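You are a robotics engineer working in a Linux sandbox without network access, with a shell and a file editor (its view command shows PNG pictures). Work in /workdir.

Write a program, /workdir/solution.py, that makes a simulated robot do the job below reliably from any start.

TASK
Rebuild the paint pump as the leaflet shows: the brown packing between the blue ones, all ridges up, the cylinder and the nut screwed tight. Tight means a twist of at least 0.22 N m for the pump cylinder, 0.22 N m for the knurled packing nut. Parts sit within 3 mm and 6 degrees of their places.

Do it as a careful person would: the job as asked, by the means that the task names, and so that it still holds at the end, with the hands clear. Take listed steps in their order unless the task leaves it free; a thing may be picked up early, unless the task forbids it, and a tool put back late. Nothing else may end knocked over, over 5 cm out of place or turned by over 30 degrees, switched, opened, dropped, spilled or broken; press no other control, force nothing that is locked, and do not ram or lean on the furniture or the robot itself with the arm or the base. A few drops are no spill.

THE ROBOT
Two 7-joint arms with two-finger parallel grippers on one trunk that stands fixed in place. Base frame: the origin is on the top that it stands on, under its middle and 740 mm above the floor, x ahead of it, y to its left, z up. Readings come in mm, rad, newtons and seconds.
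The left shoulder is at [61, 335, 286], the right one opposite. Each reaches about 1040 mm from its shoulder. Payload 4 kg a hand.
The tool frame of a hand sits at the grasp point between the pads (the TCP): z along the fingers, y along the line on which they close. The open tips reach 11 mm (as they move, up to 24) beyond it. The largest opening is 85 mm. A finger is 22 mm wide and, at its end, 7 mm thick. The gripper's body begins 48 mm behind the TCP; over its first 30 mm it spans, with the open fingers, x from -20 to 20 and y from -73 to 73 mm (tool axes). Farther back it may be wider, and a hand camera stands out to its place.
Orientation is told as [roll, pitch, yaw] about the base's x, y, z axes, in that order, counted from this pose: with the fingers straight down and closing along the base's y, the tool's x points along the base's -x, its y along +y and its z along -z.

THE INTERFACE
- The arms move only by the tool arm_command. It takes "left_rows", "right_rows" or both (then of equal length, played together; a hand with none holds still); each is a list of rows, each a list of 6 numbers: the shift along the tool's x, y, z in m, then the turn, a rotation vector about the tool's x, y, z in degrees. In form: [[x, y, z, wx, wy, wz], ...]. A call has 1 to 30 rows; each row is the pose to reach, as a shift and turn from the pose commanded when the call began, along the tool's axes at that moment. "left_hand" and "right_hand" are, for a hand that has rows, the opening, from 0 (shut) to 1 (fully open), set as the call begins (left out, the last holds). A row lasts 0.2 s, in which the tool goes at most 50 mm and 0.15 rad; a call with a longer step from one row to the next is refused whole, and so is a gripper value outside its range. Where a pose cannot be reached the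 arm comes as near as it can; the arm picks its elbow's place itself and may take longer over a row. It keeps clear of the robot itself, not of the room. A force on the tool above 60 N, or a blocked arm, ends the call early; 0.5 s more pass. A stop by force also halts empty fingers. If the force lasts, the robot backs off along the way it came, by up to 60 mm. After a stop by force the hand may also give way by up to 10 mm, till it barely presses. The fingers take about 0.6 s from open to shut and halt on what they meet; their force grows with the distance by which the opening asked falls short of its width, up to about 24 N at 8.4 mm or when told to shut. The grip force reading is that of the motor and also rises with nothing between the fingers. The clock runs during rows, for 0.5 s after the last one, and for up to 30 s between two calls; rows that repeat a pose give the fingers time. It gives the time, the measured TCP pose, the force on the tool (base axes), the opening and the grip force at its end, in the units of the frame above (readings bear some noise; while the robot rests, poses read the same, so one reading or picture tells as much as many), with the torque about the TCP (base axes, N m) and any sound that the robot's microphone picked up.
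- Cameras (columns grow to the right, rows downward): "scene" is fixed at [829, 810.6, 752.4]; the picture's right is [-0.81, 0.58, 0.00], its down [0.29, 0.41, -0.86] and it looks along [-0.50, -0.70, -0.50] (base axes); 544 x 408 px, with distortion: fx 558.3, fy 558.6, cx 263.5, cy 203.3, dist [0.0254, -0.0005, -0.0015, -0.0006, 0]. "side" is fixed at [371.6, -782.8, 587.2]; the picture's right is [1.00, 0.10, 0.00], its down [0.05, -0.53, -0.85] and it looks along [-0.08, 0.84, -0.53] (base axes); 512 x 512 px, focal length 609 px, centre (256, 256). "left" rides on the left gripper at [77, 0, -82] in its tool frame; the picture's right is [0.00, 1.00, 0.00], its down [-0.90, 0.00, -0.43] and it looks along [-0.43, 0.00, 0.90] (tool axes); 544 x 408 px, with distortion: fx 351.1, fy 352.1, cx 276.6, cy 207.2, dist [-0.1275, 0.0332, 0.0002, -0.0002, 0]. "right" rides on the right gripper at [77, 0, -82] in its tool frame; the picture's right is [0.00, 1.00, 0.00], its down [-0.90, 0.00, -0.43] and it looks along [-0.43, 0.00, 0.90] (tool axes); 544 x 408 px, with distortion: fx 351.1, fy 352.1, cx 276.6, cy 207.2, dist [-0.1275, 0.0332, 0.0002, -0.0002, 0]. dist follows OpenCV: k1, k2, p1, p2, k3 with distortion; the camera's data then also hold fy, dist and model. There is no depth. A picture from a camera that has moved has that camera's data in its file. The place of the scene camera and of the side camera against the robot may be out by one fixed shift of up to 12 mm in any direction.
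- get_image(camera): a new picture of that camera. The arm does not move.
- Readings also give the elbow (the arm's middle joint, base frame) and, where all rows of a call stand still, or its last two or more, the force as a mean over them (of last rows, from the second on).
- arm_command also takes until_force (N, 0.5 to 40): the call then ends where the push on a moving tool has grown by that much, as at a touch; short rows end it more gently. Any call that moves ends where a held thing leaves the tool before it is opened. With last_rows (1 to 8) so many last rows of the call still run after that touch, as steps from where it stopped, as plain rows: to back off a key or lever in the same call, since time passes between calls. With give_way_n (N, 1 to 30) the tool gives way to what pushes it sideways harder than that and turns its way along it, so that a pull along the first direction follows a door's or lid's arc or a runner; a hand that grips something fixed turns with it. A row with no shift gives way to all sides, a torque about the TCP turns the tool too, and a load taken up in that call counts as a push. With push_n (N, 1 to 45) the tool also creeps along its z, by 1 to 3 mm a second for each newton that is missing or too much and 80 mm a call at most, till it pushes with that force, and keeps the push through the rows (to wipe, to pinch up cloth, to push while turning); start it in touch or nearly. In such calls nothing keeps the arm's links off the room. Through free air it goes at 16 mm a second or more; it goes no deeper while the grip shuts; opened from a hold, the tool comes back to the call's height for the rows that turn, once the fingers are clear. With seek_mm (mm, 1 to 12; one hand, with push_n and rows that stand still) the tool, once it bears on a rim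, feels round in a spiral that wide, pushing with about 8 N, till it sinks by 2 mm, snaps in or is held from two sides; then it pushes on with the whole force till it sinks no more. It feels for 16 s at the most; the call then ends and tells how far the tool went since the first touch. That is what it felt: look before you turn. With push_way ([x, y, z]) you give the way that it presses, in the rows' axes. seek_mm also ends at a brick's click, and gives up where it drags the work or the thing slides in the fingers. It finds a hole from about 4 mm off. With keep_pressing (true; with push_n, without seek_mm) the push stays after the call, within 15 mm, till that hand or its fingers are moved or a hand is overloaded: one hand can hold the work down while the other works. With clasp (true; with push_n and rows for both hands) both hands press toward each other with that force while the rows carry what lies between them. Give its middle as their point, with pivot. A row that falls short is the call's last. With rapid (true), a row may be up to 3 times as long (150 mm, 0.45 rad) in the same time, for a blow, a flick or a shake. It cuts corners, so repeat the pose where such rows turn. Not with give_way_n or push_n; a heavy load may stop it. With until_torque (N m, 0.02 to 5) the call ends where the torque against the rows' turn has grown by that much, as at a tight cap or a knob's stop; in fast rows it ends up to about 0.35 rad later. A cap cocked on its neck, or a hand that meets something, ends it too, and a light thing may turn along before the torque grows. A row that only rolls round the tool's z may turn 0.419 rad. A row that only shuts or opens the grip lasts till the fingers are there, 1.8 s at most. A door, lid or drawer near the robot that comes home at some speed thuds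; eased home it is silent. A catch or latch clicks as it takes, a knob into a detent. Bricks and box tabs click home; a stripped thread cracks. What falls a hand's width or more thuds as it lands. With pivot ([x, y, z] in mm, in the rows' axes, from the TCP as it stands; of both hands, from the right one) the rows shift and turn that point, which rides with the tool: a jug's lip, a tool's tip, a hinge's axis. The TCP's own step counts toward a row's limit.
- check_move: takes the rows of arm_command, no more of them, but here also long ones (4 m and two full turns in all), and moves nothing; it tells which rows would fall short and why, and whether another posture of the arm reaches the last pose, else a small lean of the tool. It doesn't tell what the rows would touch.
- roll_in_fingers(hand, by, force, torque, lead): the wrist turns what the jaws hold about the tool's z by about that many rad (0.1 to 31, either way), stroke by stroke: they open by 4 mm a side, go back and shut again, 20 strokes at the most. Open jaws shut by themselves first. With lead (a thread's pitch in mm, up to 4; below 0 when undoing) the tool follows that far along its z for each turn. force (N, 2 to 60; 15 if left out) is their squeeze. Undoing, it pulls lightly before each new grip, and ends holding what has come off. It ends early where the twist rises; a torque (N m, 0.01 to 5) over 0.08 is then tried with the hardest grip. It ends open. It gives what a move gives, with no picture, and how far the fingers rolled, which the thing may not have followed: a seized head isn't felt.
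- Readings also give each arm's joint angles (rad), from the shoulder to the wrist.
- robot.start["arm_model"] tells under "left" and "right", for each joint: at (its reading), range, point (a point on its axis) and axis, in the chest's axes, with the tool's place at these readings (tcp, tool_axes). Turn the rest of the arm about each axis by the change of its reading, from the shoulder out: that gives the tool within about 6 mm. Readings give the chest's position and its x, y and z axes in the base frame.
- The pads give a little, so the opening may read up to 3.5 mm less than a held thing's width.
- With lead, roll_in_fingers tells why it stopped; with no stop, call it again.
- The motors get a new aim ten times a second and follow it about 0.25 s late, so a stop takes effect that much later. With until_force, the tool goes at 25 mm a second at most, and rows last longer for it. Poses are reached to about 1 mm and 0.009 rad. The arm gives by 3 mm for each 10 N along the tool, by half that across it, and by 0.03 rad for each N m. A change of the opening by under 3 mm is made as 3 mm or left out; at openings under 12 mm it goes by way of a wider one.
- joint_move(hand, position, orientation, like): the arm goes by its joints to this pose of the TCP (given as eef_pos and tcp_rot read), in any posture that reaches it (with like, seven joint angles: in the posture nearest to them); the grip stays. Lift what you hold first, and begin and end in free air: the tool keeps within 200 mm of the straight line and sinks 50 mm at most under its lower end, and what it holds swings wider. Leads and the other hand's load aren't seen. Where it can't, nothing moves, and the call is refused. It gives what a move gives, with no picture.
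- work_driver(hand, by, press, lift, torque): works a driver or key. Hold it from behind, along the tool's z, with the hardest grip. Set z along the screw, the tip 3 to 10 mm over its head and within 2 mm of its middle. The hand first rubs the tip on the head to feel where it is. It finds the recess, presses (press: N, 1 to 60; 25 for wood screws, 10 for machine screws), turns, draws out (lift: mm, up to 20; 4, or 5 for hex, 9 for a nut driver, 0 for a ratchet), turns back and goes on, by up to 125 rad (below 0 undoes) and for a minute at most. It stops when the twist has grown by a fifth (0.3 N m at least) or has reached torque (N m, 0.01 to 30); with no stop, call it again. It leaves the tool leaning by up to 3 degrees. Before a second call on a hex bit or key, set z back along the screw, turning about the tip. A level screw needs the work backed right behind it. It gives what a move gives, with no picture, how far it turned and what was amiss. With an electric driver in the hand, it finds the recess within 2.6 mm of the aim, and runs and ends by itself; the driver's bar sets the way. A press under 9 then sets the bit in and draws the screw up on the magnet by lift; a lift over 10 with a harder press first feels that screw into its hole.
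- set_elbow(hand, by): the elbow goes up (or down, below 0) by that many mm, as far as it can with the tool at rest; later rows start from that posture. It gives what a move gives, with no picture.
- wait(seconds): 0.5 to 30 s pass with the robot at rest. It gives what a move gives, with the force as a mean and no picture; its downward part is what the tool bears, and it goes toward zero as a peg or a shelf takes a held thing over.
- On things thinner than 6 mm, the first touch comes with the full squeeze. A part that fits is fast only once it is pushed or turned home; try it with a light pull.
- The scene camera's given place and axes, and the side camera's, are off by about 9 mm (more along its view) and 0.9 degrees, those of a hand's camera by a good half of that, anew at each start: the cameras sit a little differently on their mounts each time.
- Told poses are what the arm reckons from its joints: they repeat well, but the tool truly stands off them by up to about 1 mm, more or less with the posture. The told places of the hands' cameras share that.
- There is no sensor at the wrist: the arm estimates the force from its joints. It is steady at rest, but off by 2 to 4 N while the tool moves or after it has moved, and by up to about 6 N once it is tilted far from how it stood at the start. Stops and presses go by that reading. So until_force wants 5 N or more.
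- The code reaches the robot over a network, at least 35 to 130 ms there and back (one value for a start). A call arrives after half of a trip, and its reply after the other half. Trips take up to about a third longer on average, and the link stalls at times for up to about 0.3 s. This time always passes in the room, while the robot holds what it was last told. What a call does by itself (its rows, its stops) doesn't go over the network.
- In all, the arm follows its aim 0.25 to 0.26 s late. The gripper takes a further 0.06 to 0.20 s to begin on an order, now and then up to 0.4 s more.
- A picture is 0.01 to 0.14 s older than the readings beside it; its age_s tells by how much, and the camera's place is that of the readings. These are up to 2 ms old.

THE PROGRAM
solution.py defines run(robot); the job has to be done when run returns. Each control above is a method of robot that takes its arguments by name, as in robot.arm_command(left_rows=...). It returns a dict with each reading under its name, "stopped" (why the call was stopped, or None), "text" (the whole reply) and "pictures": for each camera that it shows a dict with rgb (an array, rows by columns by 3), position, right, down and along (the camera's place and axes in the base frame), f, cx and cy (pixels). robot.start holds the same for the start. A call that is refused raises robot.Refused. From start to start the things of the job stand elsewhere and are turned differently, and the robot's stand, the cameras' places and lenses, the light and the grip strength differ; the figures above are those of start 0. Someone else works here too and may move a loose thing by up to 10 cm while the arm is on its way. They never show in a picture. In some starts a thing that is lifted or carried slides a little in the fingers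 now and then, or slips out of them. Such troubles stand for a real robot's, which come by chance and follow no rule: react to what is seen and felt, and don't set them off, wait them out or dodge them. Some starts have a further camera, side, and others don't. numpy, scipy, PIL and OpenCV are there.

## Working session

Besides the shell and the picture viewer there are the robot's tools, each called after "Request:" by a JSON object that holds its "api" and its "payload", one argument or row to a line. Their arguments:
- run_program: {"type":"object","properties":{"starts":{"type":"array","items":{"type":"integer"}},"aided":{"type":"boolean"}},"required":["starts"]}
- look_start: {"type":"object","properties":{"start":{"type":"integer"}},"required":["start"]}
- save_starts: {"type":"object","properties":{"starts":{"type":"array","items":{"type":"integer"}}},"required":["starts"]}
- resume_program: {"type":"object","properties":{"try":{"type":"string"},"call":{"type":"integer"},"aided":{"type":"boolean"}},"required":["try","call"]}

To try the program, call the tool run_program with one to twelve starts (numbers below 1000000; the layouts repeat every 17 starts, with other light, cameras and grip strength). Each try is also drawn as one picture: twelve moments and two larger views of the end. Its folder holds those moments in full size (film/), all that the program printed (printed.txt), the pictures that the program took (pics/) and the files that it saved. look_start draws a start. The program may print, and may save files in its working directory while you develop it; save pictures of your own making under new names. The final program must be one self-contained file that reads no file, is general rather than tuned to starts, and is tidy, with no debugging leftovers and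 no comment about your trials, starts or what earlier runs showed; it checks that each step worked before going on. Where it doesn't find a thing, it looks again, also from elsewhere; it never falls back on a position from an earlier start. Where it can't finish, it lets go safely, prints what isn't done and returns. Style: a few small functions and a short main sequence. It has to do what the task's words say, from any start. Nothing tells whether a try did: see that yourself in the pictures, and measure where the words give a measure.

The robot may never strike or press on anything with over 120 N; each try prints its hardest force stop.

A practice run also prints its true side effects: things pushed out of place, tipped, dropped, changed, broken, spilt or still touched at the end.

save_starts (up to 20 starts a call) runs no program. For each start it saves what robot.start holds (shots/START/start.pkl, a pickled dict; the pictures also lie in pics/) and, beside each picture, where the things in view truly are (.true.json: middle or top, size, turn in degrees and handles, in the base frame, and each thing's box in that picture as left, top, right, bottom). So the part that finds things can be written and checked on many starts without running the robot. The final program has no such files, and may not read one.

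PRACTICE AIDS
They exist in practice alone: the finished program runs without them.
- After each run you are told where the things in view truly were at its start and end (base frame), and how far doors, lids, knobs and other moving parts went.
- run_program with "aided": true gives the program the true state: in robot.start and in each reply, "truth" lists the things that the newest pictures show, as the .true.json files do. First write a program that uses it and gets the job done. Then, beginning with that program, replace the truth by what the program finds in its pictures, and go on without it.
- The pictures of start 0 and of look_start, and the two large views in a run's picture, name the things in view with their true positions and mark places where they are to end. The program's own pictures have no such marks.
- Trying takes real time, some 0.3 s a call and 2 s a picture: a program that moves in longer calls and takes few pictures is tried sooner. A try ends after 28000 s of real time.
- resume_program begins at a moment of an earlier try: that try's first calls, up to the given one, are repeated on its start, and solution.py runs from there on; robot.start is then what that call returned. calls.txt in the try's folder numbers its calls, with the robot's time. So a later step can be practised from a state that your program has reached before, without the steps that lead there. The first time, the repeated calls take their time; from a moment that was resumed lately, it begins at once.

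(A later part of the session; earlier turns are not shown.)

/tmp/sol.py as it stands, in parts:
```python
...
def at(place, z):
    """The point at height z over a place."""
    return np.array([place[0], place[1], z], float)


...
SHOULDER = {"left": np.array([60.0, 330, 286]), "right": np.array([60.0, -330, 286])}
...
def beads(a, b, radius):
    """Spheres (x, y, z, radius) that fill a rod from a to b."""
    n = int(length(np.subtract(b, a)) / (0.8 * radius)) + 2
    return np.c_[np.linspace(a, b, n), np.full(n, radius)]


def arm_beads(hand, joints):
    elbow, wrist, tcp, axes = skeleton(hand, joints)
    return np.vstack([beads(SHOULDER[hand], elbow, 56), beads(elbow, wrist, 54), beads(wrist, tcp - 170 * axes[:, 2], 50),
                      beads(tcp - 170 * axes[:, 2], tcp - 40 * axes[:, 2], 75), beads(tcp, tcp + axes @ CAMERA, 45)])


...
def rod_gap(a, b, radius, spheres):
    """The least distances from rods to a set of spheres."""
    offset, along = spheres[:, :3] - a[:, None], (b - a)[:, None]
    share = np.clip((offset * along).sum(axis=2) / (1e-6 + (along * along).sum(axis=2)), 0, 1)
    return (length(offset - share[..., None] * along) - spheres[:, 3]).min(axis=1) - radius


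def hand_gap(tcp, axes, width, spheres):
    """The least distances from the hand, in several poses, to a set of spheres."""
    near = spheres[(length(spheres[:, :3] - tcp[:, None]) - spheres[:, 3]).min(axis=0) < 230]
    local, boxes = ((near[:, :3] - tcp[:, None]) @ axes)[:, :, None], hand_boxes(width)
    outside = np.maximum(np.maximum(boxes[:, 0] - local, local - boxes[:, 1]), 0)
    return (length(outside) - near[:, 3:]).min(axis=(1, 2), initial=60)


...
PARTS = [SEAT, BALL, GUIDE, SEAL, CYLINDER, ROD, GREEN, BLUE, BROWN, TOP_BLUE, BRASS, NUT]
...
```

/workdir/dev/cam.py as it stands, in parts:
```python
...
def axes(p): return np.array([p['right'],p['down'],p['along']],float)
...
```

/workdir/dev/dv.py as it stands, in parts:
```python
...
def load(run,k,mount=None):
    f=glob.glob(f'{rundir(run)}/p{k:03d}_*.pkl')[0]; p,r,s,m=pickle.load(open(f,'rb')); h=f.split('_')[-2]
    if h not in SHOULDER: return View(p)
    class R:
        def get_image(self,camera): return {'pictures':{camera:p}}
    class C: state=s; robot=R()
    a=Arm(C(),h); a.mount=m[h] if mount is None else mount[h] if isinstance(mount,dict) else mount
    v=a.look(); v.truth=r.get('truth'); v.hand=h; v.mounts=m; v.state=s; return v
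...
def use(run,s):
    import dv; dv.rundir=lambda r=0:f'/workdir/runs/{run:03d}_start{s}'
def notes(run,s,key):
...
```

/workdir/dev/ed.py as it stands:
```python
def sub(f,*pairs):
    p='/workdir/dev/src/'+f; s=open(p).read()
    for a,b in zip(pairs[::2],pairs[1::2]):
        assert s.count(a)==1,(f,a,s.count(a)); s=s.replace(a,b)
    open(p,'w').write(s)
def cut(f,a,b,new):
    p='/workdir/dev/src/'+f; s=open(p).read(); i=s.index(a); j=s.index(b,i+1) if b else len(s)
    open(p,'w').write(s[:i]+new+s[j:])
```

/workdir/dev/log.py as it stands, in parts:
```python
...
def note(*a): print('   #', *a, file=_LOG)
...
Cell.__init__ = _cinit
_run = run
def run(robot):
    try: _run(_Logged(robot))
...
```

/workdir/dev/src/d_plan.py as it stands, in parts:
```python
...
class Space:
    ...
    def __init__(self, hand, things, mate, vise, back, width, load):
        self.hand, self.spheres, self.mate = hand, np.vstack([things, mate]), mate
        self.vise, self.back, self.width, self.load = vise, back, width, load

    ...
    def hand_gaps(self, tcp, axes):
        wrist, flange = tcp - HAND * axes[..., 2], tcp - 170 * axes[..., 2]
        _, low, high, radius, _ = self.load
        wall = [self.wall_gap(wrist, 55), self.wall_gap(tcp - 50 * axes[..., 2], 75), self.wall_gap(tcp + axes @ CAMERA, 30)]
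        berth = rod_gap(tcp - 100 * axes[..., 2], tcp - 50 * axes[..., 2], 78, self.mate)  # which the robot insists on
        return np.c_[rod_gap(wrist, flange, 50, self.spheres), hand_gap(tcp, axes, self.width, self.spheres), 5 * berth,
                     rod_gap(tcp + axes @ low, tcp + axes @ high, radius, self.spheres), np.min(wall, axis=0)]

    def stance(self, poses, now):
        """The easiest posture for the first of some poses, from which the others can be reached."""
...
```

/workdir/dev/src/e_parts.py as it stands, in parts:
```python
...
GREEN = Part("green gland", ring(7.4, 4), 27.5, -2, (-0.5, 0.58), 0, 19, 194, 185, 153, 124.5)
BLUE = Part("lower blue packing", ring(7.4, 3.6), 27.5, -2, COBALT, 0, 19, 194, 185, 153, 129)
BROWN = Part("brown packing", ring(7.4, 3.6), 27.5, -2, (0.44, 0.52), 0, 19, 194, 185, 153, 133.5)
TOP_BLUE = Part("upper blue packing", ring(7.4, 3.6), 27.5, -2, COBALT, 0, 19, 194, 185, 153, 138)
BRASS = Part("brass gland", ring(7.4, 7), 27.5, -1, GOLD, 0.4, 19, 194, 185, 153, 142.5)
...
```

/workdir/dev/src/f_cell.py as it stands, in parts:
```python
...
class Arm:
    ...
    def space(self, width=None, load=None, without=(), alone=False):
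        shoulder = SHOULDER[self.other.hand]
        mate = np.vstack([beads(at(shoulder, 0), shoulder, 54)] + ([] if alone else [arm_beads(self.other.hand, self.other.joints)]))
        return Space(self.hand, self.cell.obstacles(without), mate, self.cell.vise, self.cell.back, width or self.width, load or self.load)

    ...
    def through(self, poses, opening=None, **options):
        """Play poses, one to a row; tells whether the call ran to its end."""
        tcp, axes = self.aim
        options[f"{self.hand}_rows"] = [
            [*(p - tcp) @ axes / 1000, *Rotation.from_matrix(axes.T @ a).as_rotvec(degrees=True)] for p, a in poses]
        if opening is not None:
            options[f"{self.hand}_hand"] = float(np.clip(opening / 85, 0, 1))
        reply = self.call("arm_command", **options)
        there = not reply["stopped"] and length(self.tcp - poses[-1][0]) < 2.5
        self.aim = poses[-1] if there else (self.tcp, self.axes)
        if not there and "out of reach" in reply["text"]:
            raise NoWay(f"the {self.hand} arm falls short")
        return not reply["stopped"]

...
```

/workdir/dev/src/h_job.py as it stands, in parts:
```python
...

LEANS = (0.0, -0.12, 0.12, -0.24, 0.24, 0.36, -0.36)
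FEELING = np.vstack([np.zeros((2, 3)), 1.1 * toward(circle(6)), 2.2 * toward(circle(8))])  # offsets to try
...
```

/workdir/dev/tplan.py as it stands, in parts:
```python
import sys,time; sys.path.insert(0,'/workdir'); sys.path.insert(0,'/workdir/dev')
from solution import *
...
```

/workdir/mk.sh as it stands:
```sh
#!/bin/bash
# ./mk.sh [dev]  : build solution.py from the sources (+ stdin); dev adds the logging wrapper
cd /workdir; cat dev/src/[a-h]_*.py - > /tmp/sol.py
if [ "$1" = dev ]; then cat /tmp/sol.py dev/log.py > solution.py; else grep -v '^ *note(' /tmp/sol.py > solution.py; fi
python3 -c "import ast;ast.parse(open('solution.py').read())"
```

```bash
cd /workdir && grep -A3 '#' runs/027_start10/log.txt | cut -c1-500
```

```text
   # R [ 0.76 -0.53  2.21  1.31  0.41  1.5   0.99]
   3    17   17.4 joint l [280.4, -300.1, 249.8] [0.0, -0.0, 3.14] w 85.1 0.2 F [0.2, -1.3, 0.3] q [1.2, 1.0, 0.0, 0.4, -0.0, 1.7, -1.2]
   4    19   19.2 arm_c l [280.0, -299.7, 249.8] [0.0, -0.0, -3.14] w 25.5 0.0 F [0.4, -1.2, -0.4] q [1.2, 1.0, 0.0, 0.4, -0.0, 1.7, -1.2]
   # left hand would fall short: row 2 (row 2: the arm would meet the other arm; short by 113.0 mm and 0.0 rad; no clear posture reaches the last pose from here)
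   # 26 0 0 [[('2', 'he other arm', '113.0')], [('2', 'he other arm', '114.0')], [('2', 'he other arm', '128.0')], [('1', 'he shoulder)', '13.0')]]
   # 26 -1.57 0 [[('2', "robot's body", '125.0')], [('2', "robot's body", '125.0')], [('2', 'he other arm', '140.0')], [('1', 'he shoulder)', '8.0')]]
   # 26 1.57 0 [[('2', "robot's body", '125.0')], [('2', "robot's body", '125.0')], [('2', 'he other arm', '140.0')], [('1', 'he shoulder)', '8.0')]]
   # 26 0.7 0 [[('2', 'he other arm', '108.0')], [('2', 'he other arm', '113.0')], [('2', 'he other arm', '125.0')], [('1', 'he shoulder)', '7.0')]]
   # 26 0 0.36 [[('2', "robot's body", '80.0')], [('2', 'he other arm', '77.0')], [('1', 'he shoulder)', '33.0')], [('1', 'he shoulder)', '31.0')]]
   # 26 0.7 0.36 [[('2', "robot's body", '85.0')], [('2', "robot's body", '86.0')], [('2', 'he other arm', '92.0')], [('2', 'he other arm', '85.0')]]
   # 26 1.57 0.24 [[('2', "robot's body", '125.0')], [('2', "robot's body", '125.0')], [('2', 'he other arm', '132.0')], [('2', 'he other arm', '117.0')]]
   5    41   22.8 arm_c l [280.0, -299.7, 249.8] [0.0, -0.0, -3.14] w 60.7 0.1 F [0.2, -1.2, -0.1] q [1.2, 1.0, 0.0, 0.4, -0.0, 1.7, -1.2]
   # left hand would fall short: row 2 (row 2: the arm would meet the other arm; short by 113.0 mm and 0.0 rad; no clear posture reaches the last pose from here)
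   # 60 0 0 [[('2', 'he other arm', '113.0')], [('2', 'he other arm', '114.0')], [('2', 'he other arm', '128.0')], [('1', 'he shoulder)', '13.0')]]
   # 60 -1.57 0 [[('2', "robot's body", '128.0')], [('2', "robot's body", '128.0')], [('2', 'he other arm', '143.0')], [('1', 'he shoulder)', '8.0')]]
   # 60 1.57 0 [[('2', "robot's body", '128.0')], [('2', "robot's body", '128.0')], [('2', 'he other arm', '143.0')], [('1', 'he shoulder)', '8.0')]]
   # 60 0.7 0 [[('2', 'he other arm', '108.0')], [('2', 'he other arm', '113.0')], [('2', 'he other arm', '125.0')], [('1', 'he shoulder)', '7.0')]]
   # 60 0 0.36 [[('2', "robot's body", '80.0')], [('2', 'he other arm', '77.0')], [('1', 'he shoulder)', '33.0')], [('1', 'he shoulder)', '31.0')]]
   # 60 0.7 0.36 [[('2', "robot's body", '91.0')], [('2', "robot's body", '92.0')], [('2', 'he other arm', '92.0')], [('2', 'he other arm', '83.0')]]
   # 60 1.57 0.24 [[('2', "robot's body", '126.0')], [('2', "robot's body", '126.0')], [('2', 'he other arm', '135.0')], [('2', 'he other arm', '132.0')]]
```

```bash
cd /workdir && cat > /tmp/e.py <<'EOF'
import sys; sys.path.insert(0,'/workdir/dev')
from ed import *
sub('f_cell.py', '''        shoulder = SHOULDER[self.other.hand]
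        mate = np.vstack([beads(at(shoulder, 0), shoulder, 54)] + ([] if alone else [arm_beads(self.other.hand, self.other.joints)]))
''', '''        mate = arm_beads(self.other.hand, self.other.joints)[:1 if alone else None]
''')
sub('d_plan.py', '''        self.hand, self.spheres, self.mate = hand, np.vstack([things, mate]), mate
''', '''        self.hand, self.spheres = hand, np.vstack([things, mate])
        self.berth = np.vstack([mate + [0, 0, 0, 14], beads(at(mate[0], 0), mate[0, :3], 57)])  # which the robot insists on
''', '''        berth = rod_gap(tcp - 100 * axes[..., 2], tcp - 50 * axes[..., 2], 78, self.mate)  # which the robot insists on
        return np.c_[rod_gap(wrist, flange, 50, self.spheres), hand_gap(tcp, axes, self.width, self.spheres), 5 * berth,
                     rod_gap(tcp + axes @ low, tcp + axes @ high, radius, self.spheres), np.min(wall, axis=0)]
''', '''        return np.c_[rod_gap(wrist, flange, 50, self.spheres), hand_gap(tcp, axes, self.width, self.spheres),
                     rod_gap(tcp + axes @ low, tcp + axes @ high, radius, self.spheres), np.min(wall, axis=0),
                     15 + 3 * hand_gap(tcp, axes, 72, self.berth)]
''')
EOF
python3 /tmp/e.py && ./mk.sh </dev/null; (OMP_NUM_THREADS=1 timeout 500 python3 dev/tplan.py 10 0 1 2 6 8 12 13 14 > /tmp/a.txt 2>&1 &  OMP_NUM_THREADS=1 timeout 500 python3 dev/tplan.py 3 4 5 7 9 11 15 16 > /tmp/b.txt 2>&1; wait); cat /tmp/a.txt /tmp/b.txt | grep -v 'time\|lean -0.00 pick [0-3].* n[12] place [012].* n[12]'
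```

```text
start 10 []
  ball guide l lean -0.24 pick 2.9 n1 place 1.4 n1 
  piston rod l lean 0.24 pick 2.4 n1 place 0.7 n1 
  reen gland l lean 0.12 pick 1.3 n1 place 0.5 n2 
  ue packing l lean 0.12 pick 0.4 n1 place 0.4 n2 
  acking nut r lean 0.36 pick 8.4 n1 place 0.3 n2 
start 0 []
  rass gland l lean 0.12 pick 0.5 n1 place 0.5 n1 
start 1 []
  p cylinder l lean 0.12 pick 3.6 n1 place 3.6 n1 
  acking nut r lean 0.12 pick 6.4 n1 place 0.5 n2 
start 2 []
  acking nut r lean 0.12 pick 2.3 n1 place 0.4 n1 
start 6 []
  ue packing r lean 0.12 pick 1.1 n1 place 0.5 n1 
start 8 []
  ball guide l lean -0.12 pick 4.4 n2 place 1.3 n1 
  piston rod l lean 0.24 pick 1.8 n1 place 0.5 n1 
  acking nut r lean 0.36 pick 1.1 n1 place 0.3 n1 
start 12 []
  ball guide l lean 0.24 pick 1.5 n1 place 1.3 n1 
  piston rod l lean 0.36 pick 1.4 n1 place 0.6 n1 
  acking nut r lean -0.00 pick 8.4 n1 place 0.3 n2 
start 13 []
  reen gland r lean -0.12 pick 1.4 n2 place 0.7 n1  park [-49. 797. 320.] n2
  acking nut r lean 0.24 pick 2.3 n2 place 0.7 n2 
start 14 []
start 3 []
  valve seat l lean 0.12 pick 2.2 n1 place 0.9 n1 
  valve ball l lean 0.12 pick 2.0 n1 place 1.1 n1 
  ball guide r lean 0.36 pick 5.1 n3 place 0.5 n3  park [291. 172. 320.] n2
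start 4 []
  ball guide l lean 0.12 pick 8.3 n1 place 1.3 n1 
start 5 []
  ball guide l lean -0.00 pick 7.8 n1 place 2.1 n1 
start 7 []
  valve seat l lean 0.12 pick 2.0 n1 place 0.9 n1 
  valve ball l lean 0.12 pick 1.9 n1 place 1.2 n1 
  ball guide r lean 0.36 pick 4.2 n3 place 0.7 n3  park [291. 172. 320.] n2
start 9 []
start 11 []
  valve seat l lean 0.24 pick 3.1 n1 place 0.9 n1 
  ball guide l lean 0.12 pick 6.7 n1 place 1.4 n1 
start 15 []
  ball guide r lean 0.24 pick 1.0 n1 place 0.8 n1  park [358. 706. 320.] n2
  piston rod l lean 0.24 pick 2.8 n1 place 0.8 n1 
  rass gland l lean 0.12 pick 0.5 n1 place 0.5 n1 
start 16 []
  ball guide r lean 0.12 pick 3.0 n1 place 0.9 n1  park [-49. 797. 320.] n2
  black seal l lean 0.12 pick 3.7 n3 place 0.7 n1  park [ -49. -797.  320.] n2
  piston rod l lean -0.24 pick 3.6 n2 place 0.8 n2 
```

```bash
cd /workdir && cat > /tmp/e.py <<'EOF'
import sys; sys.path.insert(0,'/workdir/dev')
from ed import *
sub('h_job.py', "0.36, -0.36)", "0.36, -0.36, 0.5)")
s=open('/workdir/dev/log.py').read()
s=s.replace("_run = run\n", '''_fit = fit
def fit(cell, part):
    d = dict(vise=cell.vise, back=cell.back, leaflet=cell.leaflet, top=cell.top, loose={p.name: f for p, f in cell.loose.items()}, busy=cell.busy.hand,
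             arms={h: (a.mount, a.pump) for h, a in cell.arms.items()})
    _pickle.dump(d, open(f'cell_{PARTS.index(part):02d}_{cell.robot.k}.pkl', 'wb')); note('fit', part.name, 'after call', cell.robot.k)
    _fit(cell, part)
_run = run
''')
open('/workdir/dev/log.py','w').write(s)
EOF
python3 /tmp/e.py && ./mk.sh dev </dev/null
```

```text
(no output)
```

Request:
{"api": "run_program", "payload": {
  "starts": [3,10,11,13,7,1,2,4],
  "aided": true
}}

```text
start 3: the program ran to its end; ended at 662 s after 328 calls; force stops 0; side effects: none; picture: runs/028_start3/film.png
truly, at the start (base frame, mm): valve seat middle [135.0, -234.0, 22.0], turned -39.0 degrees; valve ball middle [80.0, -190.0, 26.0], turned -39.0 degrees; ball guide middle [26.0, -146.0, 21.0], turned -39.0 degrees; black seal middle [158.0, -166.0, 21.0], turned -39.0 degrees; piston rod middle [89.0, -108.0, 70.0], turned -39.0 degrees; green gland middle [412.0, -603.0, 22.0], turned -38.0 degrees; blue packing middle [352.0, -468.0, 21.0], turned -38.0 degrees; brown packing middle [361.0, -563.0, 21.0], turned -38.0 degrees; blue packing middle [404.0, -508.0, 21.0], turned -38.0 degrees; brass gland middle [455.0, -548.0, 23.0], turned -38.0 degrees; pump cylinder middle [313.0, -151.0, 52.0], turned -28.0 degrees; knurled packing nut middle [518.0, -347.0, 13.0], turned -62.0 degrees; leaflet middle [427.0, -31.0, 133.0], turned -50.0 degrees; packing board middle [382.0, -536.0, 11.0], turned -38.0 degrees
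truly, at the end (base frame, mm): valve seat middle [294.0, -315.0, 41.0], turned -20.0 degrees; valve ball middle [294.0, -315.0, 49.0], turned -10.0 degrees; ball guide middle [293.0, -315.0, 56.0], turned -159.0 degrees; black seal middle [294.0, -315.0, 40.0], turned -40.0 degrees; piston rod middle [294.0, -314.0, 133.0], turned -114.0 degrees; green gland middle [294.0, -314.0, 127.0], turned 13.0 degrees; blue packing middle [294.0, -314.0, 132.0], turned 4.0 degrees; brown packing middle [294.0, -315.0, 136.0], turned 25.0 degrees; blue packing middle [293.0, -314.0, 140.0], turned -10.0 degrees; brass gland middle [293.0, -315.0, 146.0], turned -12.0 degrees; pump cylinder middle [293.0, -315.0, 94.0], turned -71.0 degrees; knurled packing nut middle [293.0, -315.0, 150.0], turned -88.0 degrees; leaflet middle [427.0, -31.0, 133.0], turned -50.0 degrees
The pump is rebuilt.

start 10: the program ran to its end; ended at 677 s after 337 calls; force stops 0; side effects: none; picture: runs/028_start10/film.png
truly, at the start (base frame, mm): valve seat middle [236.0, -225.0, 22.0], turned 100.0 degrees; valve ball middle [248.0, -294.0, 26.0], turned 100.0 degrees; ball guide middle [261.0, -363.0, 21.0], turned 100.0 degrees; black seal middle [173.0, -262.0, 21.0], turned 100.0 degrees; piston rod middle [187.0, -351.0, 70.0], turned 100.0 degrees; green gland middle [233.0, 189.0, 22.0], turned 91.0 degrees; blue packing middle [166.0, 57.0, 21.0], turned 91.0 degrees; brown packing middle [234.0, 124.0, 21.0], turned 91.0 degrees; blue packing middle [164.0, 122.0, 21.0], turned 91.0 degrees; brass gland middle [163.0, 187.0, 23.0], turned 91.0 degrees; pump cylinder middle [-10.0, -188.0, 52.0], turned 115.0 degrees; knurled packing nut middle [84.0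, 42.0, 13.0], turned 94.0 degrees; valve parts board middle [214.0, -300.0, 15.0], turned 100.0 degrees
truly, at the end (base frame, mm): valve seat middle [115.0, -70.0, 41.0], turned 146.0 degrees; valve ball middle [115.0, -70.0, 49.0], turned 85.0 degrees; ball guide middle [115.0, -70.0, 56.0], turned 160.0 degrees; black seal middle [115.0, -70.0, 40.0], turned 101.0 degrees; piston rod middle [115.0, -70.0, 133.0], turned 70.0 degrees; green gland middle [115.0, -70.0, 127.0], turned 46.0 degrees; blue packing middle [115.0, -70.0, 132.0], turned 74.0 degrees; brown packing middle [116.0, -70.0, 136.0], turned 59.0 degrees; blue packing middle [115.0, -70.0, 140.0], turned 73.0 degrees; brass gland middle [115.0, -71.0, 146.0], turned 91.0 degrees; pump cylinder middle [115.0, -70.0, 94.0], turned 117.0 degrees; knurled packing nut middle [115.0, -70.0, 150.0], turned 71.0 degrees
The pump is rebuilt.

start 11: the program ran to its end; ended at 1052 s after 626 calls; force stops 0; side effects: none; picture: runs/028_start11/film.png
truly, at the start (base frame, mm): valve seat middle [114.0, -237.0, 22.0], turned -64.0 degrees; valve ball middle [84.0, -174.0, 26.0], turned -64.0 degrees; ball guide middle [54.0, -111.0, 21.0], turned -64.0 degrees; black seal middle [165.0, -186.0, 21.0], turned -64.0 degrees; piston rod middle [128.0, -104.0, 70.0], turned -64.0 degrees; green gland middle [374.0, -615.0, 22.0], turned -58.0 degrees; blue packing middle [364.0, -467.0, 21.0], turned -58.0 degrees; brown packing middle [339.0, -559.0, 21.0], turned -58.0 degrees; blue packing middle [399.0, -522.0, 21.0], turned -58.0 degrees; brass gland middle [433.0, -578.0, 23.0], turned -58.0 degrees; pump cylinder middle [292.0, -121.0, 52.0], turned -58.0 degrees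; knurled packing nut middle [466.0, -418.0, 13.0], turned -34.0 degrees; packing board middle [369.0, -541.0, 11.0], turned -58.0 degrees; leaflet middle [491.0, -99.0, 133.0], turned -42.0 degrees
truly, at the end (base frame, mm): valve seat middle [294.0, -315.0, 41.0], turned 17.0 degrees; valve ball middle [294.0, -315.0, 49.0], turned -64.0 degrees; ball guide middle [294.0, -315.0, 56.0], turned -4.0 degrees; black seal middle [294.0, -315.0, 40.0], turned -63.0 degrees; piston rod middle [294.0, -314.0, 133.0], turned -124.0 degrees; green gland middle [293.0, -314.0, 127.0], turned -2.0 degrees; blue packing middle [293.0, -315.0, 132.0], turned -11.0 degrees; brown packing middle [293.0, -315.0, 136.0], turned -1.0 degrees; blue packing middle [293.0, -315.0, 140.0], turned -32.0 degrees; brass gland middle [293.0, -315.0, 146.0], turned -14.0 degrees; pump cylinder middle [293.0, -315.0, 94.0], turned -116.0 degrees; knurled packing nut middle [293.0, -315.0, 150.0], turned -127.0 degrees; leaflet middle [491.0, -99.0, 133.0], turned -42.0 degrees
Looking again: the part slipped out of the left hand.
Trying another way: the valve seat does not go in.
Looking again: the part slipped out of the left hand.
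Looking again: the fingers missed the valve seat.
Looking again: the part slipped out of the right hand.
Looking again: the part slipped out of the right hand.
Trying another way: the packing nut does not go in.
Looking again: the packing nut is not where it was.
Looking again: the part slipped out of the right hand.
The pump is rebuilt.

start 13: the program ran to its end; ended at 737 s after 336 calls; force stops 0; side effects: none; picture: runs/028_start13/film.png
truly, at the start (base frame, mm): valve seat middle [202.0, -68.0, 22.0], turned 126.0 degrees; valve ball middle [243.0, -125.0, 26.0], turned 126.0 degrees; ball guide middle [283.0, -182.0, 21.0], turned 126.0 degrees; black seal middle [161.0, -128.0, 21.0], turned 126.0 degrees; piston rod middle [212.0, -202.0, 70.0], turned 126.0 degrees; green gland middle [265.0, 350.0, 22.0], turned 98.0 degrees; blue packing middle [214.0, 211.0, 21.0], turned 98.0 degrees; brown packing middle [274.0, 286.0, 21.0], turned 98.0 degrees; blue packing middle [205.0, 276.0, 21.0], turned 98.0 degrees; brass gland middle [196.0, 340.0, 23.0], turned 98.0 degrees; pump cylinder middle [-26.0, -148.0, 52.0], turned 120.0 degrees; knurled packing nut middle [58.0, 213.0, 13.0], turned 82.0 degrees; valve parts board middle [214.0, -145.0, 15.0], turned 126.0 degrees
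truly, at the end (base frame, mm): valve seat middle [115.0, 30.0, 41.0], turned -150.0 degrees; valve ball middle [115.0, 30.0, 49.0], turned 156.0 degrees; ball guide middle [115.0, 30.0, 56.0], turned -100.0 degrees; black seal middle [115.0, 30.0, 40.0], turned 155.0 degrees; piston rod middle [115.0, 30.0, 133.0], turned 125.0 degrees; green gland middle [116.0, 30.0, 127.0], turned 27.0 degrees; blue packing middle [115.0, 30.0, 132.0], turned 87.0 degrees; brown packing middle [115.0, 29.0, 136.0], turned 110.0 degrees; blue packing middle [115.0, 29.0, 140.0], turned 94.0 degrees; brass gland middle [115.0, 30.0, 146.0], turned 102.0 degrees; pump cylinder middle [115.0, 30.0, 94.0], turned 151.0 degrees; knurled packing nut middle [115.0, 30.0, 150.0], turned -32.0 degrees
The pump is rebuilt.

start 7: the program ran to its end; ended at 719 s after 338 calls; force stops 0; side effects: none; picture: runs/028_start7/film.png
truly, at the start (base frame, mm): valve seat middle [122.0, -222.0, 22.0], turned -49.0 degrees; valve ball middle [76.0, -169.0, 26.0], turned -49.0 degrees; ball guide middle [30.0, -116.0, 21.0], turned -49.0 degrees; black seal middle [156.0, -158.0, 21.0], turned -49.0 degrees; piston rod middle [99.0, -89.0, 70.0], turned -49.0 degrees; green gland middle [337.0, -599.0, 22.0], turned -59.0 degrees; blue packing middle [331.0, -452.0, 21.0], turned -59.0 degrees; brown packing middle [304.0, -543.0, 21.0], turned -59.0 degrees; blue packing middle [364.0, -507.0, 21.0], turned -59.0 degrees; brass gland middle [397.0, -563.0, 23.0], turned -59.0 degrees; pump cylinder middle [336.0, -177.0, 52.0], turned -7.0 degrees; knurled packing nut middle [414.0, -402.0, 13.0], turned -44.0 degrees; packing board middle [334.0, -525.0,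 11.0], turned -59.0 degrees; leaflet middle [588.0, -171.0, 133.0], turned -37.0 degrees
truly, at the end (base frame, mm): valve seat middle [293.0, -314.0, 41.0], turned -37.0 degrees; valve ball middle [293.0, -314.0, 49.0], turned -4.0 degrees; ball guide middle [293.0, -315.0, 56.0], turned 162.0 degrees; black seal middle [294.0, -315.0, 40.0], turned -48.0 degrees; piston rod middle [293.0, -314.0, 133.0], turned -109.0 degrees; green gland middle [294.0, -314.0, 127.0], turned -22.0 degrees; blue packing middle [294.0, -314.0, 132.0], turned -23.0 degrees; brown packing middle [294.0, -314.0, 136.0], turned 7.0 degrees; blue packing middle [294.0, -314.0, 140.0], turned -25.0 degrees; brass gland middle [294.0, -314.0, 146.0], turned -15.0 degrees; pump cylinder middle [293.0, -315.0, 94.0], turned -53.0 degrees; knurled packing nut middle [293.0, -315.0, 150.0], turned -57.0 degrees; packing board middle [334.0, -525.0, 11.0], turned -59.0 degrees
The pump is rebuilt.

start 1: the program ran to its end; ended at 671 s after 352 calls; force stops 0; side effects: none; picture: runs/028_start1/film.png
truly, at the start (base frame, mm): valve seat middle [263.0, -135.0, 22.0], turned 97.0 degrees; valve ball middle [272.0, -205.0, 26.0], turned 97.0 degrees; ball guide middle [280.0, -274.0, 21.0], turned 97.0 degrees; black seal middle [199.0, -168.0, 21.0], turned 97.0 degrees; piston rod middle [208.0, -258.0, 70.0], turned 97.0 degrees; green gland middle [256.0, 266.0, 22.0], turned 95.0 degrees; blue packing middle [197.0, 131.0, 21.0], turned 95.0 degrees; brown packing middle [262.0, 201.0, 21.0], turned 95.0 degrees; blue packing middle [192.0, 195.0, 21.0], turned 95.0 degrees; brass gland middle [186.0, 260.0, 23.0], turned 95.0 degrees; pump cylinder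 middle [36.0, -210.0, 52.0], turned 58.0 degrees; knurled packing nut middle [8.0, 90.0, 13.0], turned 88.0 degrees; packing board middle [227.0, 198.0, 11.0], turned 95.0 degrees; valve parts board middle [237.0, -209.0, 15.0], turned 97.0 degrees
truly, at the end (base frame, mm): valve seat middle [115.0, -20.0, 41.0], turned 100.0 degrees; valve ball middle [115.0, -20.0, 49.0], turned 140.0 degrees; ball guide middle [115.0, -20.0, 56.0], turned 68.0 degrees; black seal middle [115.0, -20.0, 40.0], turned 141.0 degrees; piston rod middle [115.0, -21.0, 133.0], turned 81.0 degrees; green gland middle [115.0, -20.0, 127.0], turned 108.0 degrees; blue packing middle [115.0, -20.0, 132.0], turned 100.0 degrees; brown packing middle [115.0, -20.0, 136.0], turned 111.0 degrees; blue packing middle [115.0, -20.0, 140.0], turned 100.0 degrees; brass gland middle [115.0, -20.0, 146.0], turned 95.0 degrees; pump cylinder middle [115.0, -20.0, 94.0], turned -14.0 degrees; knurled packing nut middle [115.0, -20.0, 150.0], turned 34.0 degrees
Trying another way: the left arm finds no clear way.
Trying another way: the left arm finds no clear way.
The pump is rebuilt.

start 2: the program ran to its end; ended at 745 s after 390 calls; force stops 0; side effects: none; picture: runs/028_start2/film.png
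truly, at the start (base frame, mm): valve seat middle [288.0, -166.0, 22.0], turned 83.0 degrees; valve ball middle [280.0, -235.0, 26.0], turned 83.0 degrees; ball guide middle [271.0, -305.0, 21.0], turned 83.0 degrees; black seal middle [218.0, -182.0, 21.0], turned 83.0 degrees; piston rod middle [205.0, -271.0, 70.0], turned 83.0 degrees; green gland middle [244.0, 249.0, 22.0], turned 97.0 degrees; blue packing middle [190.0, 111.0, 21.0], turned 97.0 degrees; brown packing middle [252.0, 184.0, 21.0], turned 97.0 degrees; blue packing middle [182.0, 176.0, 21.0], turned 97.0 degrees; brass gland middle [175.0, 241.0, 23.0], turned 97.0 degrees; pump cylinder middle [4.0, -193.0, 52.0], turned 55.0 degrees; knurled packing nut middle [50.0, 88.0, 13.0], turned 81.0 degrees; packing board middle [217.0, 180.0, 11.0], turned 97.0 degrees; valve parts board middle [245.0, -231.0, 15.0], turned 83.0 degrees
truly, at the end (base frame, mm): valve seat middle [115.0, -71.0, 41.0], turned 152.0 degrees; valve ball middle [115.0, -71.0, 49.0], turned 66.0 degrees; ball guide middle [115.0, -70.0, 56.0], turned 53.0 degrees; black seal middle [115.0, -70.0, 40.0], turned 67.0 degrees; piston rod middle [115.0, -70.0, 133.0], turned 64.0 degrees; green gland middle [115.0, -70.0, 127.0], turned 115.0 degrees; blue packing middle [115.0, -70.0, 132.0], turned 115.0 degrees; brown packing middle [115.0, -70.0, 136.0], turned 109.0 degrees; blue packing middle [116.0, -70.0, 140.0], turned 94.0 degrees; brass gland middle [115.0, -70.0, 146.0], turned 103.0 degrees; pump cylinder middle [115.0, -70.0, 94.0], turned 76.0 degrees; knurled packing nut middle [115.0, -70.0, 150.0], turned 42.0 degrees
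Looking again: the part slipped out of the right hand.
Looking again: the fingers met something over the brass gland.
Looking again: the fingers met something over the brass gland.
The pump is rebuilt.

start 4: the program ran to its end; ended at 637 s after 321 calls; force stops 0; side effects: none; picture: runs/028_start4/film.png
truly, at the start (base frame, mm): valve seat middle [144.0, -212.0, 22.0], turned -40.0 degrees; valve ball middle [90.0, -167.0, 26.0], turned -40.0 degrees; ball guide middle [36.0, -123.0, 21.0], turned -40.0 degrees; black seal middle [168.0, -144.0, 21.0], turned -40.0 degrees; piston rod middle [100.0, -85.0, 70.0], turned -40.0 degrees; green gland middle [396.0, -578.0, 22.0], turned -44.0 degrees; blue packing middle [352.0, -437.0, 21.0], turned -44.0 degrees; brown packing middle [349.0, -533.0, 21.0], turned -44.0 degrees; blue packing middle [398.0, -483.0, 21.0], turned -44.0 degrees; brass gland middle [445.0, -528.0, 23.0], turned -44.0 degrees; pump cylinder middle [269.0, -99.0, 52.0], turned -52.0 degrees; knurled packing nut middle [450.0, -383.0, 13.0], turned -76.0 degrees; packing board middle [374.0, -508.0, 11.0], turned -44.0 degrees; leaflet middle [538.0, -208.0, 133.0], turned -50.0 degrees
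truly, at the end (base frame, mm): valve seat middle [294.0, -314.0, 41.0], turned -46.0 degrees; valve ball middle [294.0, -314.0, 49.0], turned -40.0 degrees; ball guide middle [294.0, -314.0, 56.0], turned -10.0 degrees; black seal middle [294.0, -314.0, 40.0], turned -41.0 degrees; piston rod middle [293.0, -314.0, 133.0], turned -100.0 degrees; green gland middle [293.0, -315.0, 127.0], turned -6.0 degrees; blue packing middle [294.0, -315.0, 132.0], turned -8.0 degrees; brown packing middle [293.0, -314.0, 136.0], turned -3.0 degrees; blue packing middle [293.0, -315.0, 140.0], turned -15.0 degrees; brass gland middle [294.0, -315.0, 146.0], turned -14.0 degrees; pump cylinder middle [294.0, -315.0, 94.0], turned -110.0 degrees; knurled packing nut middle [294.0, -315.0, 150.0], turned -88.0 degrees
The pump is rebuilt.
```

```bash
cd /workdir; cat > dev/story.py <<'EOF'
"""story.py run start [part-substring] : condensed log with truth for the part in work"""
import sys; sys.path.insert(0,'/workdir/dev')
import pickle,glob,re,numpy as np
run,s=int(sys.argv[1]),int(sys.argv[2]); keys=sys.argv[3:]
d=f'/workdir/runs/{run:03d}_start{s}'
K={'packing nut':'knurled packing nut','lower blue packing':'blue packing','upper blue packing':'blue packing'}
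part=None; tr=''; low=[]
for l in open(d+'/log.txt'):
    w=l.split()
    if l.startswith('   # fit'): part=l[9:l.index(' after')]
    if keys and not (part and any(k in part for k in keys)): continue
    if l.startswith('   # lowered'): low.append(l[l.index('[')+1:l.index(']')].split()[2]); continue
    show=l.startswith('   #') or 'REFUSED' in l or ('stopped' in l and 'changed by as much' not in l) or 'sound' in l or 'out of reach' in l or 'heard' in l
    if show and low: print('     lowered',*low); low=[]
    if len(w)>2 and w[1]=='picture':
        p,r,st,m=pickle.load(open(glob.glob(f'{d}/p{int(w[2]):03d}_*.pkl')[0],'rb'))
        tr=f'p{w[2]} '+' '.join(f"{np.round(t['centre']).astype(int).tolist()}t{t.get('tilt')}" for t in (r.get('truth') or []) if t['name']==K.get(part,part))
    elif l.startswith('   #'): print('  ',re.sub(r' +',' ',l[5:].strip().replace(part or '@',''))[:110] if not l.startswith('   # fit') else l[5:].strip(),'|',tr); tr=''
    elif show: print(re.sub(r' q \[[^\]]*\]','',l.strip())[:260])
EOF
python3 dev/story.py 28 11 seat nut
```

```text
   fit valve seat after call 31 | 
   spot [ 114.29 -237.89 19. ] [-1.9 0.5 -0. ] 0.72 0.74 | p15 [114, -237, 22]t0
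   spot [ 113.96 -237.97 19. ] [-0.3 -0.1 -0. ] 0.83 0.74 | p16 [114, -237, 22]t0
39   144   91.5 arm_c l [114.0, -238.0, 70.1] [0.0, -0.24, -2.36] w 0.0 23.2 F [0.2, 1.1, -0.6] stopped in row 4 (left hand): the held thing left the tool; the commanded pose is now the measured one
   search [ 107.69 -239.44 9. 0.77] | p19 [115, -237, 22]t0
   spot [ 110.84 -242.98 9. ] [ 3.1 -3.5 0. ] 0.78 0.74 | p20 [115, -237, 22]t0
   spot [ 111.03 -245.23 9. ] [ 0.2 -2.3 0. ] 0.54 0.78 | p21 [115, -237, 22]t0
   inhand [ 6.29 -0. 26.67] [-0.13 0.28 -0.52] [-3.4 -4.1] 0.55 | p22 [125, -219, 128]t0
   inhand [ 6.29 -0. 26.67] [ 1.05 0.07 -3.67] [-1.1 -1.7] 0.56 | p23 [300, -308, 95]t0
     lowered 55.62
   inhand [ 7.33 0. 23. ] [ 1.78 -0.02 -3.47] [-0.1 -0. ] 0.63 | p24 [299, -309, 92]t0
     lowered 58.57 56.16 58.97 58.75 59.13 59.05 58.53 59.24 59.23 59.32 59.33 59.13 59.23 58.14 56.72
   spot [ 114.96 -237.95 19. ] [ 4.2 7.7 -0. ] 0.77 0.74 | p25 [115, -238, 22]t0
   spot [ 114.82 -238.21 19. ] [-0.1 -0.3 -0. ] 0.84 0.78 | p26 [115, -238, 22]t0
   inhand [ 6.76 0. 26.45] [ 0.08 -0.09 0.33] [-0. -0.5] 0.82 | p27 [125, -219, 128]t1
162   394  228.8 joint l [250.1, -303.0, 125.5] [0.01, -0.22, -2.27] w 0.0 23.5 F [1.3, 1.5, -0.8] like [-0.1, -0.1, -0.1, -0.2, 0.0, 0.1, 0.0] stopped (left hand): the held thing left the tool; the commanded pose is now the measured one
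   search [ 212.13 -276.87 0. 0.65] | p30 [217, -279, 8]t22
   spot [ 216.95 -277.58 0. ] [ 4.8 -0.7 0. ] 0.67 0.74 | p31 [217, -279, 8]t22
   spot [ 217.13 -278.79 -0. ] [ 0.2 -1.2 -0. ] 0.52 0.6 | p32 [217, -279, 8]t22
   search [ 186.46 -281.86 0. 0.9 ] | p35 [188, -282, 3]t0
   spot [ 187.5 -282.36 0. ] [ 1. -0.5 0. ] 0.8 0.89 | p36 [188, -282, 3]t0
   spot [ 187.56 -282.24 0. ] [0.1 0.1 0. ] 0.73 0.88 | p37 [188, -282, 3]t0
   inhand [ 6.5 -0. 26.3] [-0.07 -0.19 0.26] [ 1.5 -0.7] 0.88 | p38 [195, -290, 111]t0
   inhand [ 6.5 -0. 26.3] [-0.01 0.02 -0.07] [ 0.2 -0.1] 0.64 | p39 [293, -314, 85]t0
     lowered 52.01
   inspect [ 0.57 -0.29 0. ] 0.8 0.74 | p40 [294, -315, 41]t0
   fit packing nut after call 430 | 
   spot [ 465.75 -418.21 -0. ] [ 1.9 0.6 -0. ] 0.88 0.94 | p90 [466, -418, 13]t0
   spot [ 465.41 -418.01 -0. ] [-0.3 0.2 -0. ] 0.87 0.85 | p91 [466, -418, 13]t0
439  1422  717.5 arm_c r [465.5, -418.0, 151.6] [0.0, 0.0, 3.14] w 38.7 1.8 F [0.7, -0.1, -1.7] heard: thud stopped in row 4 (right hand): the held thing left the tool; the commanded pose is now the measured one
   search [ 501.61 -323.01 9. 0.63] | p94 [501, -322, 13]t180
   spot [ 501.1 -321.79 9. ] [-0.5 1.2 -0. ] 0.66 0.95 | p95 [501, -322, 13]t180
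   spot [ 500.85 -321.75 9. ] [-0.3 0. -0. ] 0.62 0.8 | p96 [501, -322, 13]t180
456  1465  740.1 arm_c r [500.5, -321.7, 75.4] [0.0, -0.0, -2.88] w 22.0 2.5 F [-1.0, 1.1, -1.3] stopped in row 7 (right hand): the held thing left the tool; the commanded pose is now the measured one
   search [ 502.25 -321.55 9. 0.65] | p99 [502, -322, 13]t180
   spot [ 502.54 -321.47 9. ] [ 0.3 0.1 -0. ] 0.66 0.95 | p100 [502, -322, 13]t180
   spot [ 502.31 -321.5 9. ] [-0.2 -0. -0. ] 0.62 0.81 | p101 [502, -322, 13]t180
   inhand [ 0.23 -0. 27.4 ] [-0. 0.05 0.32] [-1.5 -0.1] 0.56 | p102 [502, -321, 137]t180
   inhand [ 0.23 -0. 27.4 ] [-0. -0.01 0.32] [-1.6 0. ] 0.53 | p103 [293, -314, 241]t180
     lowered 159.3
   inhand [ 0.23 -0. 27.4 ] [-0. -0.02 0.35] [-1.6 -0. ] 0.53 | p104 [292, -315, 242]t180
     lowered 159.2 159.4 159.7 159.3 159.5 160.3 160.3 160.3 160.6 160.2 160.3 160.4 160.4 160.5 169.
   spot [ 499.86 -323.26 0. ] [-2.6 -1.4 0. ] 0.67 0.94 | p105 [503, -322, 13]t180
   spot [ 500.54 -322.86 0. ] [0.7 0.4 0. ] 0.44 0.9 | p106 [503, -322, 13]t180
   search [ 502.46 -321.86 9. 0.66] | p109 [503, -322, 13]t180
   spot [ 502.66 -321.36 9. ] [ 0.2 0.5 -0. ] 0.63 0.95 | p110 [503, -322, 13]t180
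   spot [ 502.78 -321.85 9. ] [ 0.1 -0.5 -0. ] 0.64 0.78 | p111 [503, -322, 13]t180
   inhand [-6.73 0. 28.01] [-0.12 0.31 0.98] [ 0.8 -0.4] 0.55 | p112 [494, -327, 136]t180
573  1871  923.4 joint r [376.1, -316.0, 245.0] [0.0, 0.13, -2.62] w 0.0 25.9 F [0.7, 0.6, -2.2] like [0.1, -0.2, 0.0, 0.1, 0.0, 0.1, -0.0] heard: thud stopped (right hand): the held thing left the tool; the commanded pose is now the measured one
   search [ 416.1 -277.1 0. 0.84] | p115 [417, -277, 13]t0
   spot [ 416.28 -276.94 -0. ] [ 0.2 0.2 -0. ] 0.89 0.94 | p116 [417, -277, 13]t0
   spot [ 416.08 -277.22 -0. ] [-0.2 -0.3 -0. ] 0.88 0.83 | p117 [417, -277, 13]t0
   inhand [-6.52 0. 28.13] [ 0. 0.11 -0.03] [0.8 0.2] 0.81 | p118 [408, -282, 136]t0
   inhand [-6.52 0. 28.13] [ 0.1 0.14 -0.85] [-0.9 -0.4] 0.78 | p119 [293, -315, 251]t0
     lowered 143.4
   inspect [ 0.2 -0.04 -0. ] 0.78 0.93 | p120 [293, -315, 156]t0
621  2168 1042.6 roll_ r [293.9, -314.4, 164.5] [-0.01, 0.0, -3.01] w 75.1 0.0 F [-1.1, -0.5, -0.4] fingers rolled: 0.175 strokes: 2 stopped: the twist at the wrist rose to the torque asked for
   inspect [-0.28 0.03 -0. ] 0.75 0.91 | p121 [293, -315, 150]t0
```

```bash
cd /workdir && python3 dev/story.py 28 11 ball seal cyl rod green blue brown brass | grep -v 'inspect\|lowered' | awk '/^   fit/{if(n>5||f)printf "%s",b; b="";n=0;f=0} {b=b $0 "\n"; n++} /stopped/{f=1} END{if(n>5)printf "%s",b}' | cut -c1-230; echo; python3 dev/story.py 28 2 brass; python3 dev/story.py 28 1 | grep -c REFUSED;  python3 dev/story.py 28 1 | grep -A3 'fit pump'; python3 dev/story.py 28 13 cyl
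```

```text
   fit pump cylinder after call 261 | 
   spot [ 291.95 -121.1 0. ] [ 1. -1. 0.] 0.87 0.89 | p54 [292, -121, 52]t0
   spot [ 292.3 -121.19 0. ] [ 0.3 -0.1 0. ] 0.76 0.86 | p55 [292, -121, 52]t0
   inhand [ 0.04 0. 90.1 ] [-0. 0.26 -0.66] [-0.3 -0.2] 0.6 | p56 [293, -121, 193]t0
   inhand [ 0.04 0. 90.1 ] [-0. -0. -0.43] [-0.2 0.2] 0.71 | p57 [293, -315, 180]t0
306   974  508.7 roll_ r [292.9, -314.8, 131.9] [-0.0, 0.0, -2.87] w 56.8 0.1 F [0.8, -0.6, 0.7] fingers rolled: 0.017 strokes: 2 stopped: the twist at the wrist rose to the torque asked for

   fit brass gland after call 259 | 
   spot [174.94 240.71 19. ] [-0.9 0.7 -0. ] 0.85 0.99 | p65 [175, 241, 23]t0
   spot [175.05 240.74 19. ] [ 0.1 0. -0. ] 0.87 0.98 | p66 [175, 241, 23]t0
267   959  520.1 arm_c r [174.7, 241.1, 65.9] [0.0, 0.0, -1.83] w 0.0 30.1 F [1.0, 0.1, -0.3] stopped in row 5 (right hand): the held thing left the tool; the commanded pose is now the measured one
   search [169.58 238.87 0. 0.9 ] | p69 [175, 241, 23]t0
   spot [168.12 241.31 0. ] [-1.5 2.4 0. ] 0.78 1.0 | p70 [175, 241, 23]t0
   spot [165.6 239.59 0. ] [-2.5 -1.7 0. ] 0.57 0.99 | p71 [175, 241, 23]t0
   search [170.93 241.32 0. 0.91] | p74 [175, 241, 23]t0
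   spot [169.91 241.98 -0. ] [-1. 0.7 -0. ] 0.77 1.0 | p75 [175, 241, 23]t0
   spot [165.8 243.17 -0. ] [-4.1 1.2 -0. ] 0.56 0.99 | p76 [175, 241, 23]t0
   search [172.33 241.3 9. 0.91] | p79 [175, 241, 23]t0
   spot [171.7 242.26 9. ] [-0.6 1. 0. ] 0.87 1.0 | p80 [175, 241, 23]t0
   spot [170.63 242.66 9. ] [-1.1 0.4 0. ] 0.62 1.0 | p81 [175, 241, 23]t0
   inhand [ 0.26 -0. 24.5 ] [ 0. 0.31 -2.73] [-1.4 0.6] 0.52 | p82 [176, 241, 136]t0
   inhand [ 0.26 0. 21.77] [ 1.46 0.2 -2.78] [ 0.9 -0.2] 0.67 | p83 [120, -70, 237]t0
     lowered 189.9
   inhand [ 1.72 0. 18.99] [ 0.15 0.17 -0.19] [ 1. -0.3] 0.66 | p84 [119, -71, 235]t0
     lowered 189.9 190. 189.9 190.1 152.8
   inspect [0.05 0.04 0. ] 0.66 0.86 | p85 [115, -70, 146]t0
32
   fit pump cylinder after call 104 | 
REFUSED joint_move it found no way there; nothing moved {'position': [22.04, -196.63, 230.61], 'like': [1.19, 0.65, -0.98, 1.5, 0.8, 1.26, 1.62], 'orientation': [0.0, -0.24, -0.79]}
REFUSED joint_move it found no way there; nothing moved {'position': [16.43, -163.0, 208.42], 'like': [1.19, 0.66, -0.98, 1.56, 0.77, 1.28, 1.63], 'orientation': [0.07, -0.18, -0.82]}
REFUSED joint_move it found no way there; nothing moved {'position': [3.51, -134.59, 209.99], 'like': [1.02, 0.67, -1.11, 1.61, 0.62, 1.23, 1.39], 'orientation': [-0.03, 0.01, -0.48]}
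   fit pump cylinder after call 109 | 
   spot [ -26.39 -147.54 0. ] [0.1 1.3 0. ] 0.83 0.92 | p33 [-26, -148, 52]t0
   spot [ -26.24 -148.48 0. ] [ 0.2 -0.9 0. ] 0.8 0.93 | p34 [-26, -148, 52]t0
   inhand [ 0.38 0. 89.8 ] [ 0. 0.64 -0.21] [-0.3 -0.2] 0.73 | p35 [-26, -148, 193]t0
   inhand [ 0.38 0. 89.8 ] [0. 0.4 0.01] [ 0.1 -0.1] 0.74 | p36 [115, 30, 180]t0
     lowered 49.2
   inspect [-0.45 0.13 0. ] 0.82 0.94 | p37 [115, 30, 100]t0
164   674  393.4 roll_ l [114.9, 29.7, 131.8] [-0.0, 0.0, 1.83] w 58.8 0.1 F [-1.0, -1.3, -1.0] fingers rolled: 0.279 strokes: 2 stopped: the twist at the wrist rose to the torque asked for
   inspect [-0.18 0.6 0. ] 0.76 0.94 | p38 [115, 30, 94]t0
```

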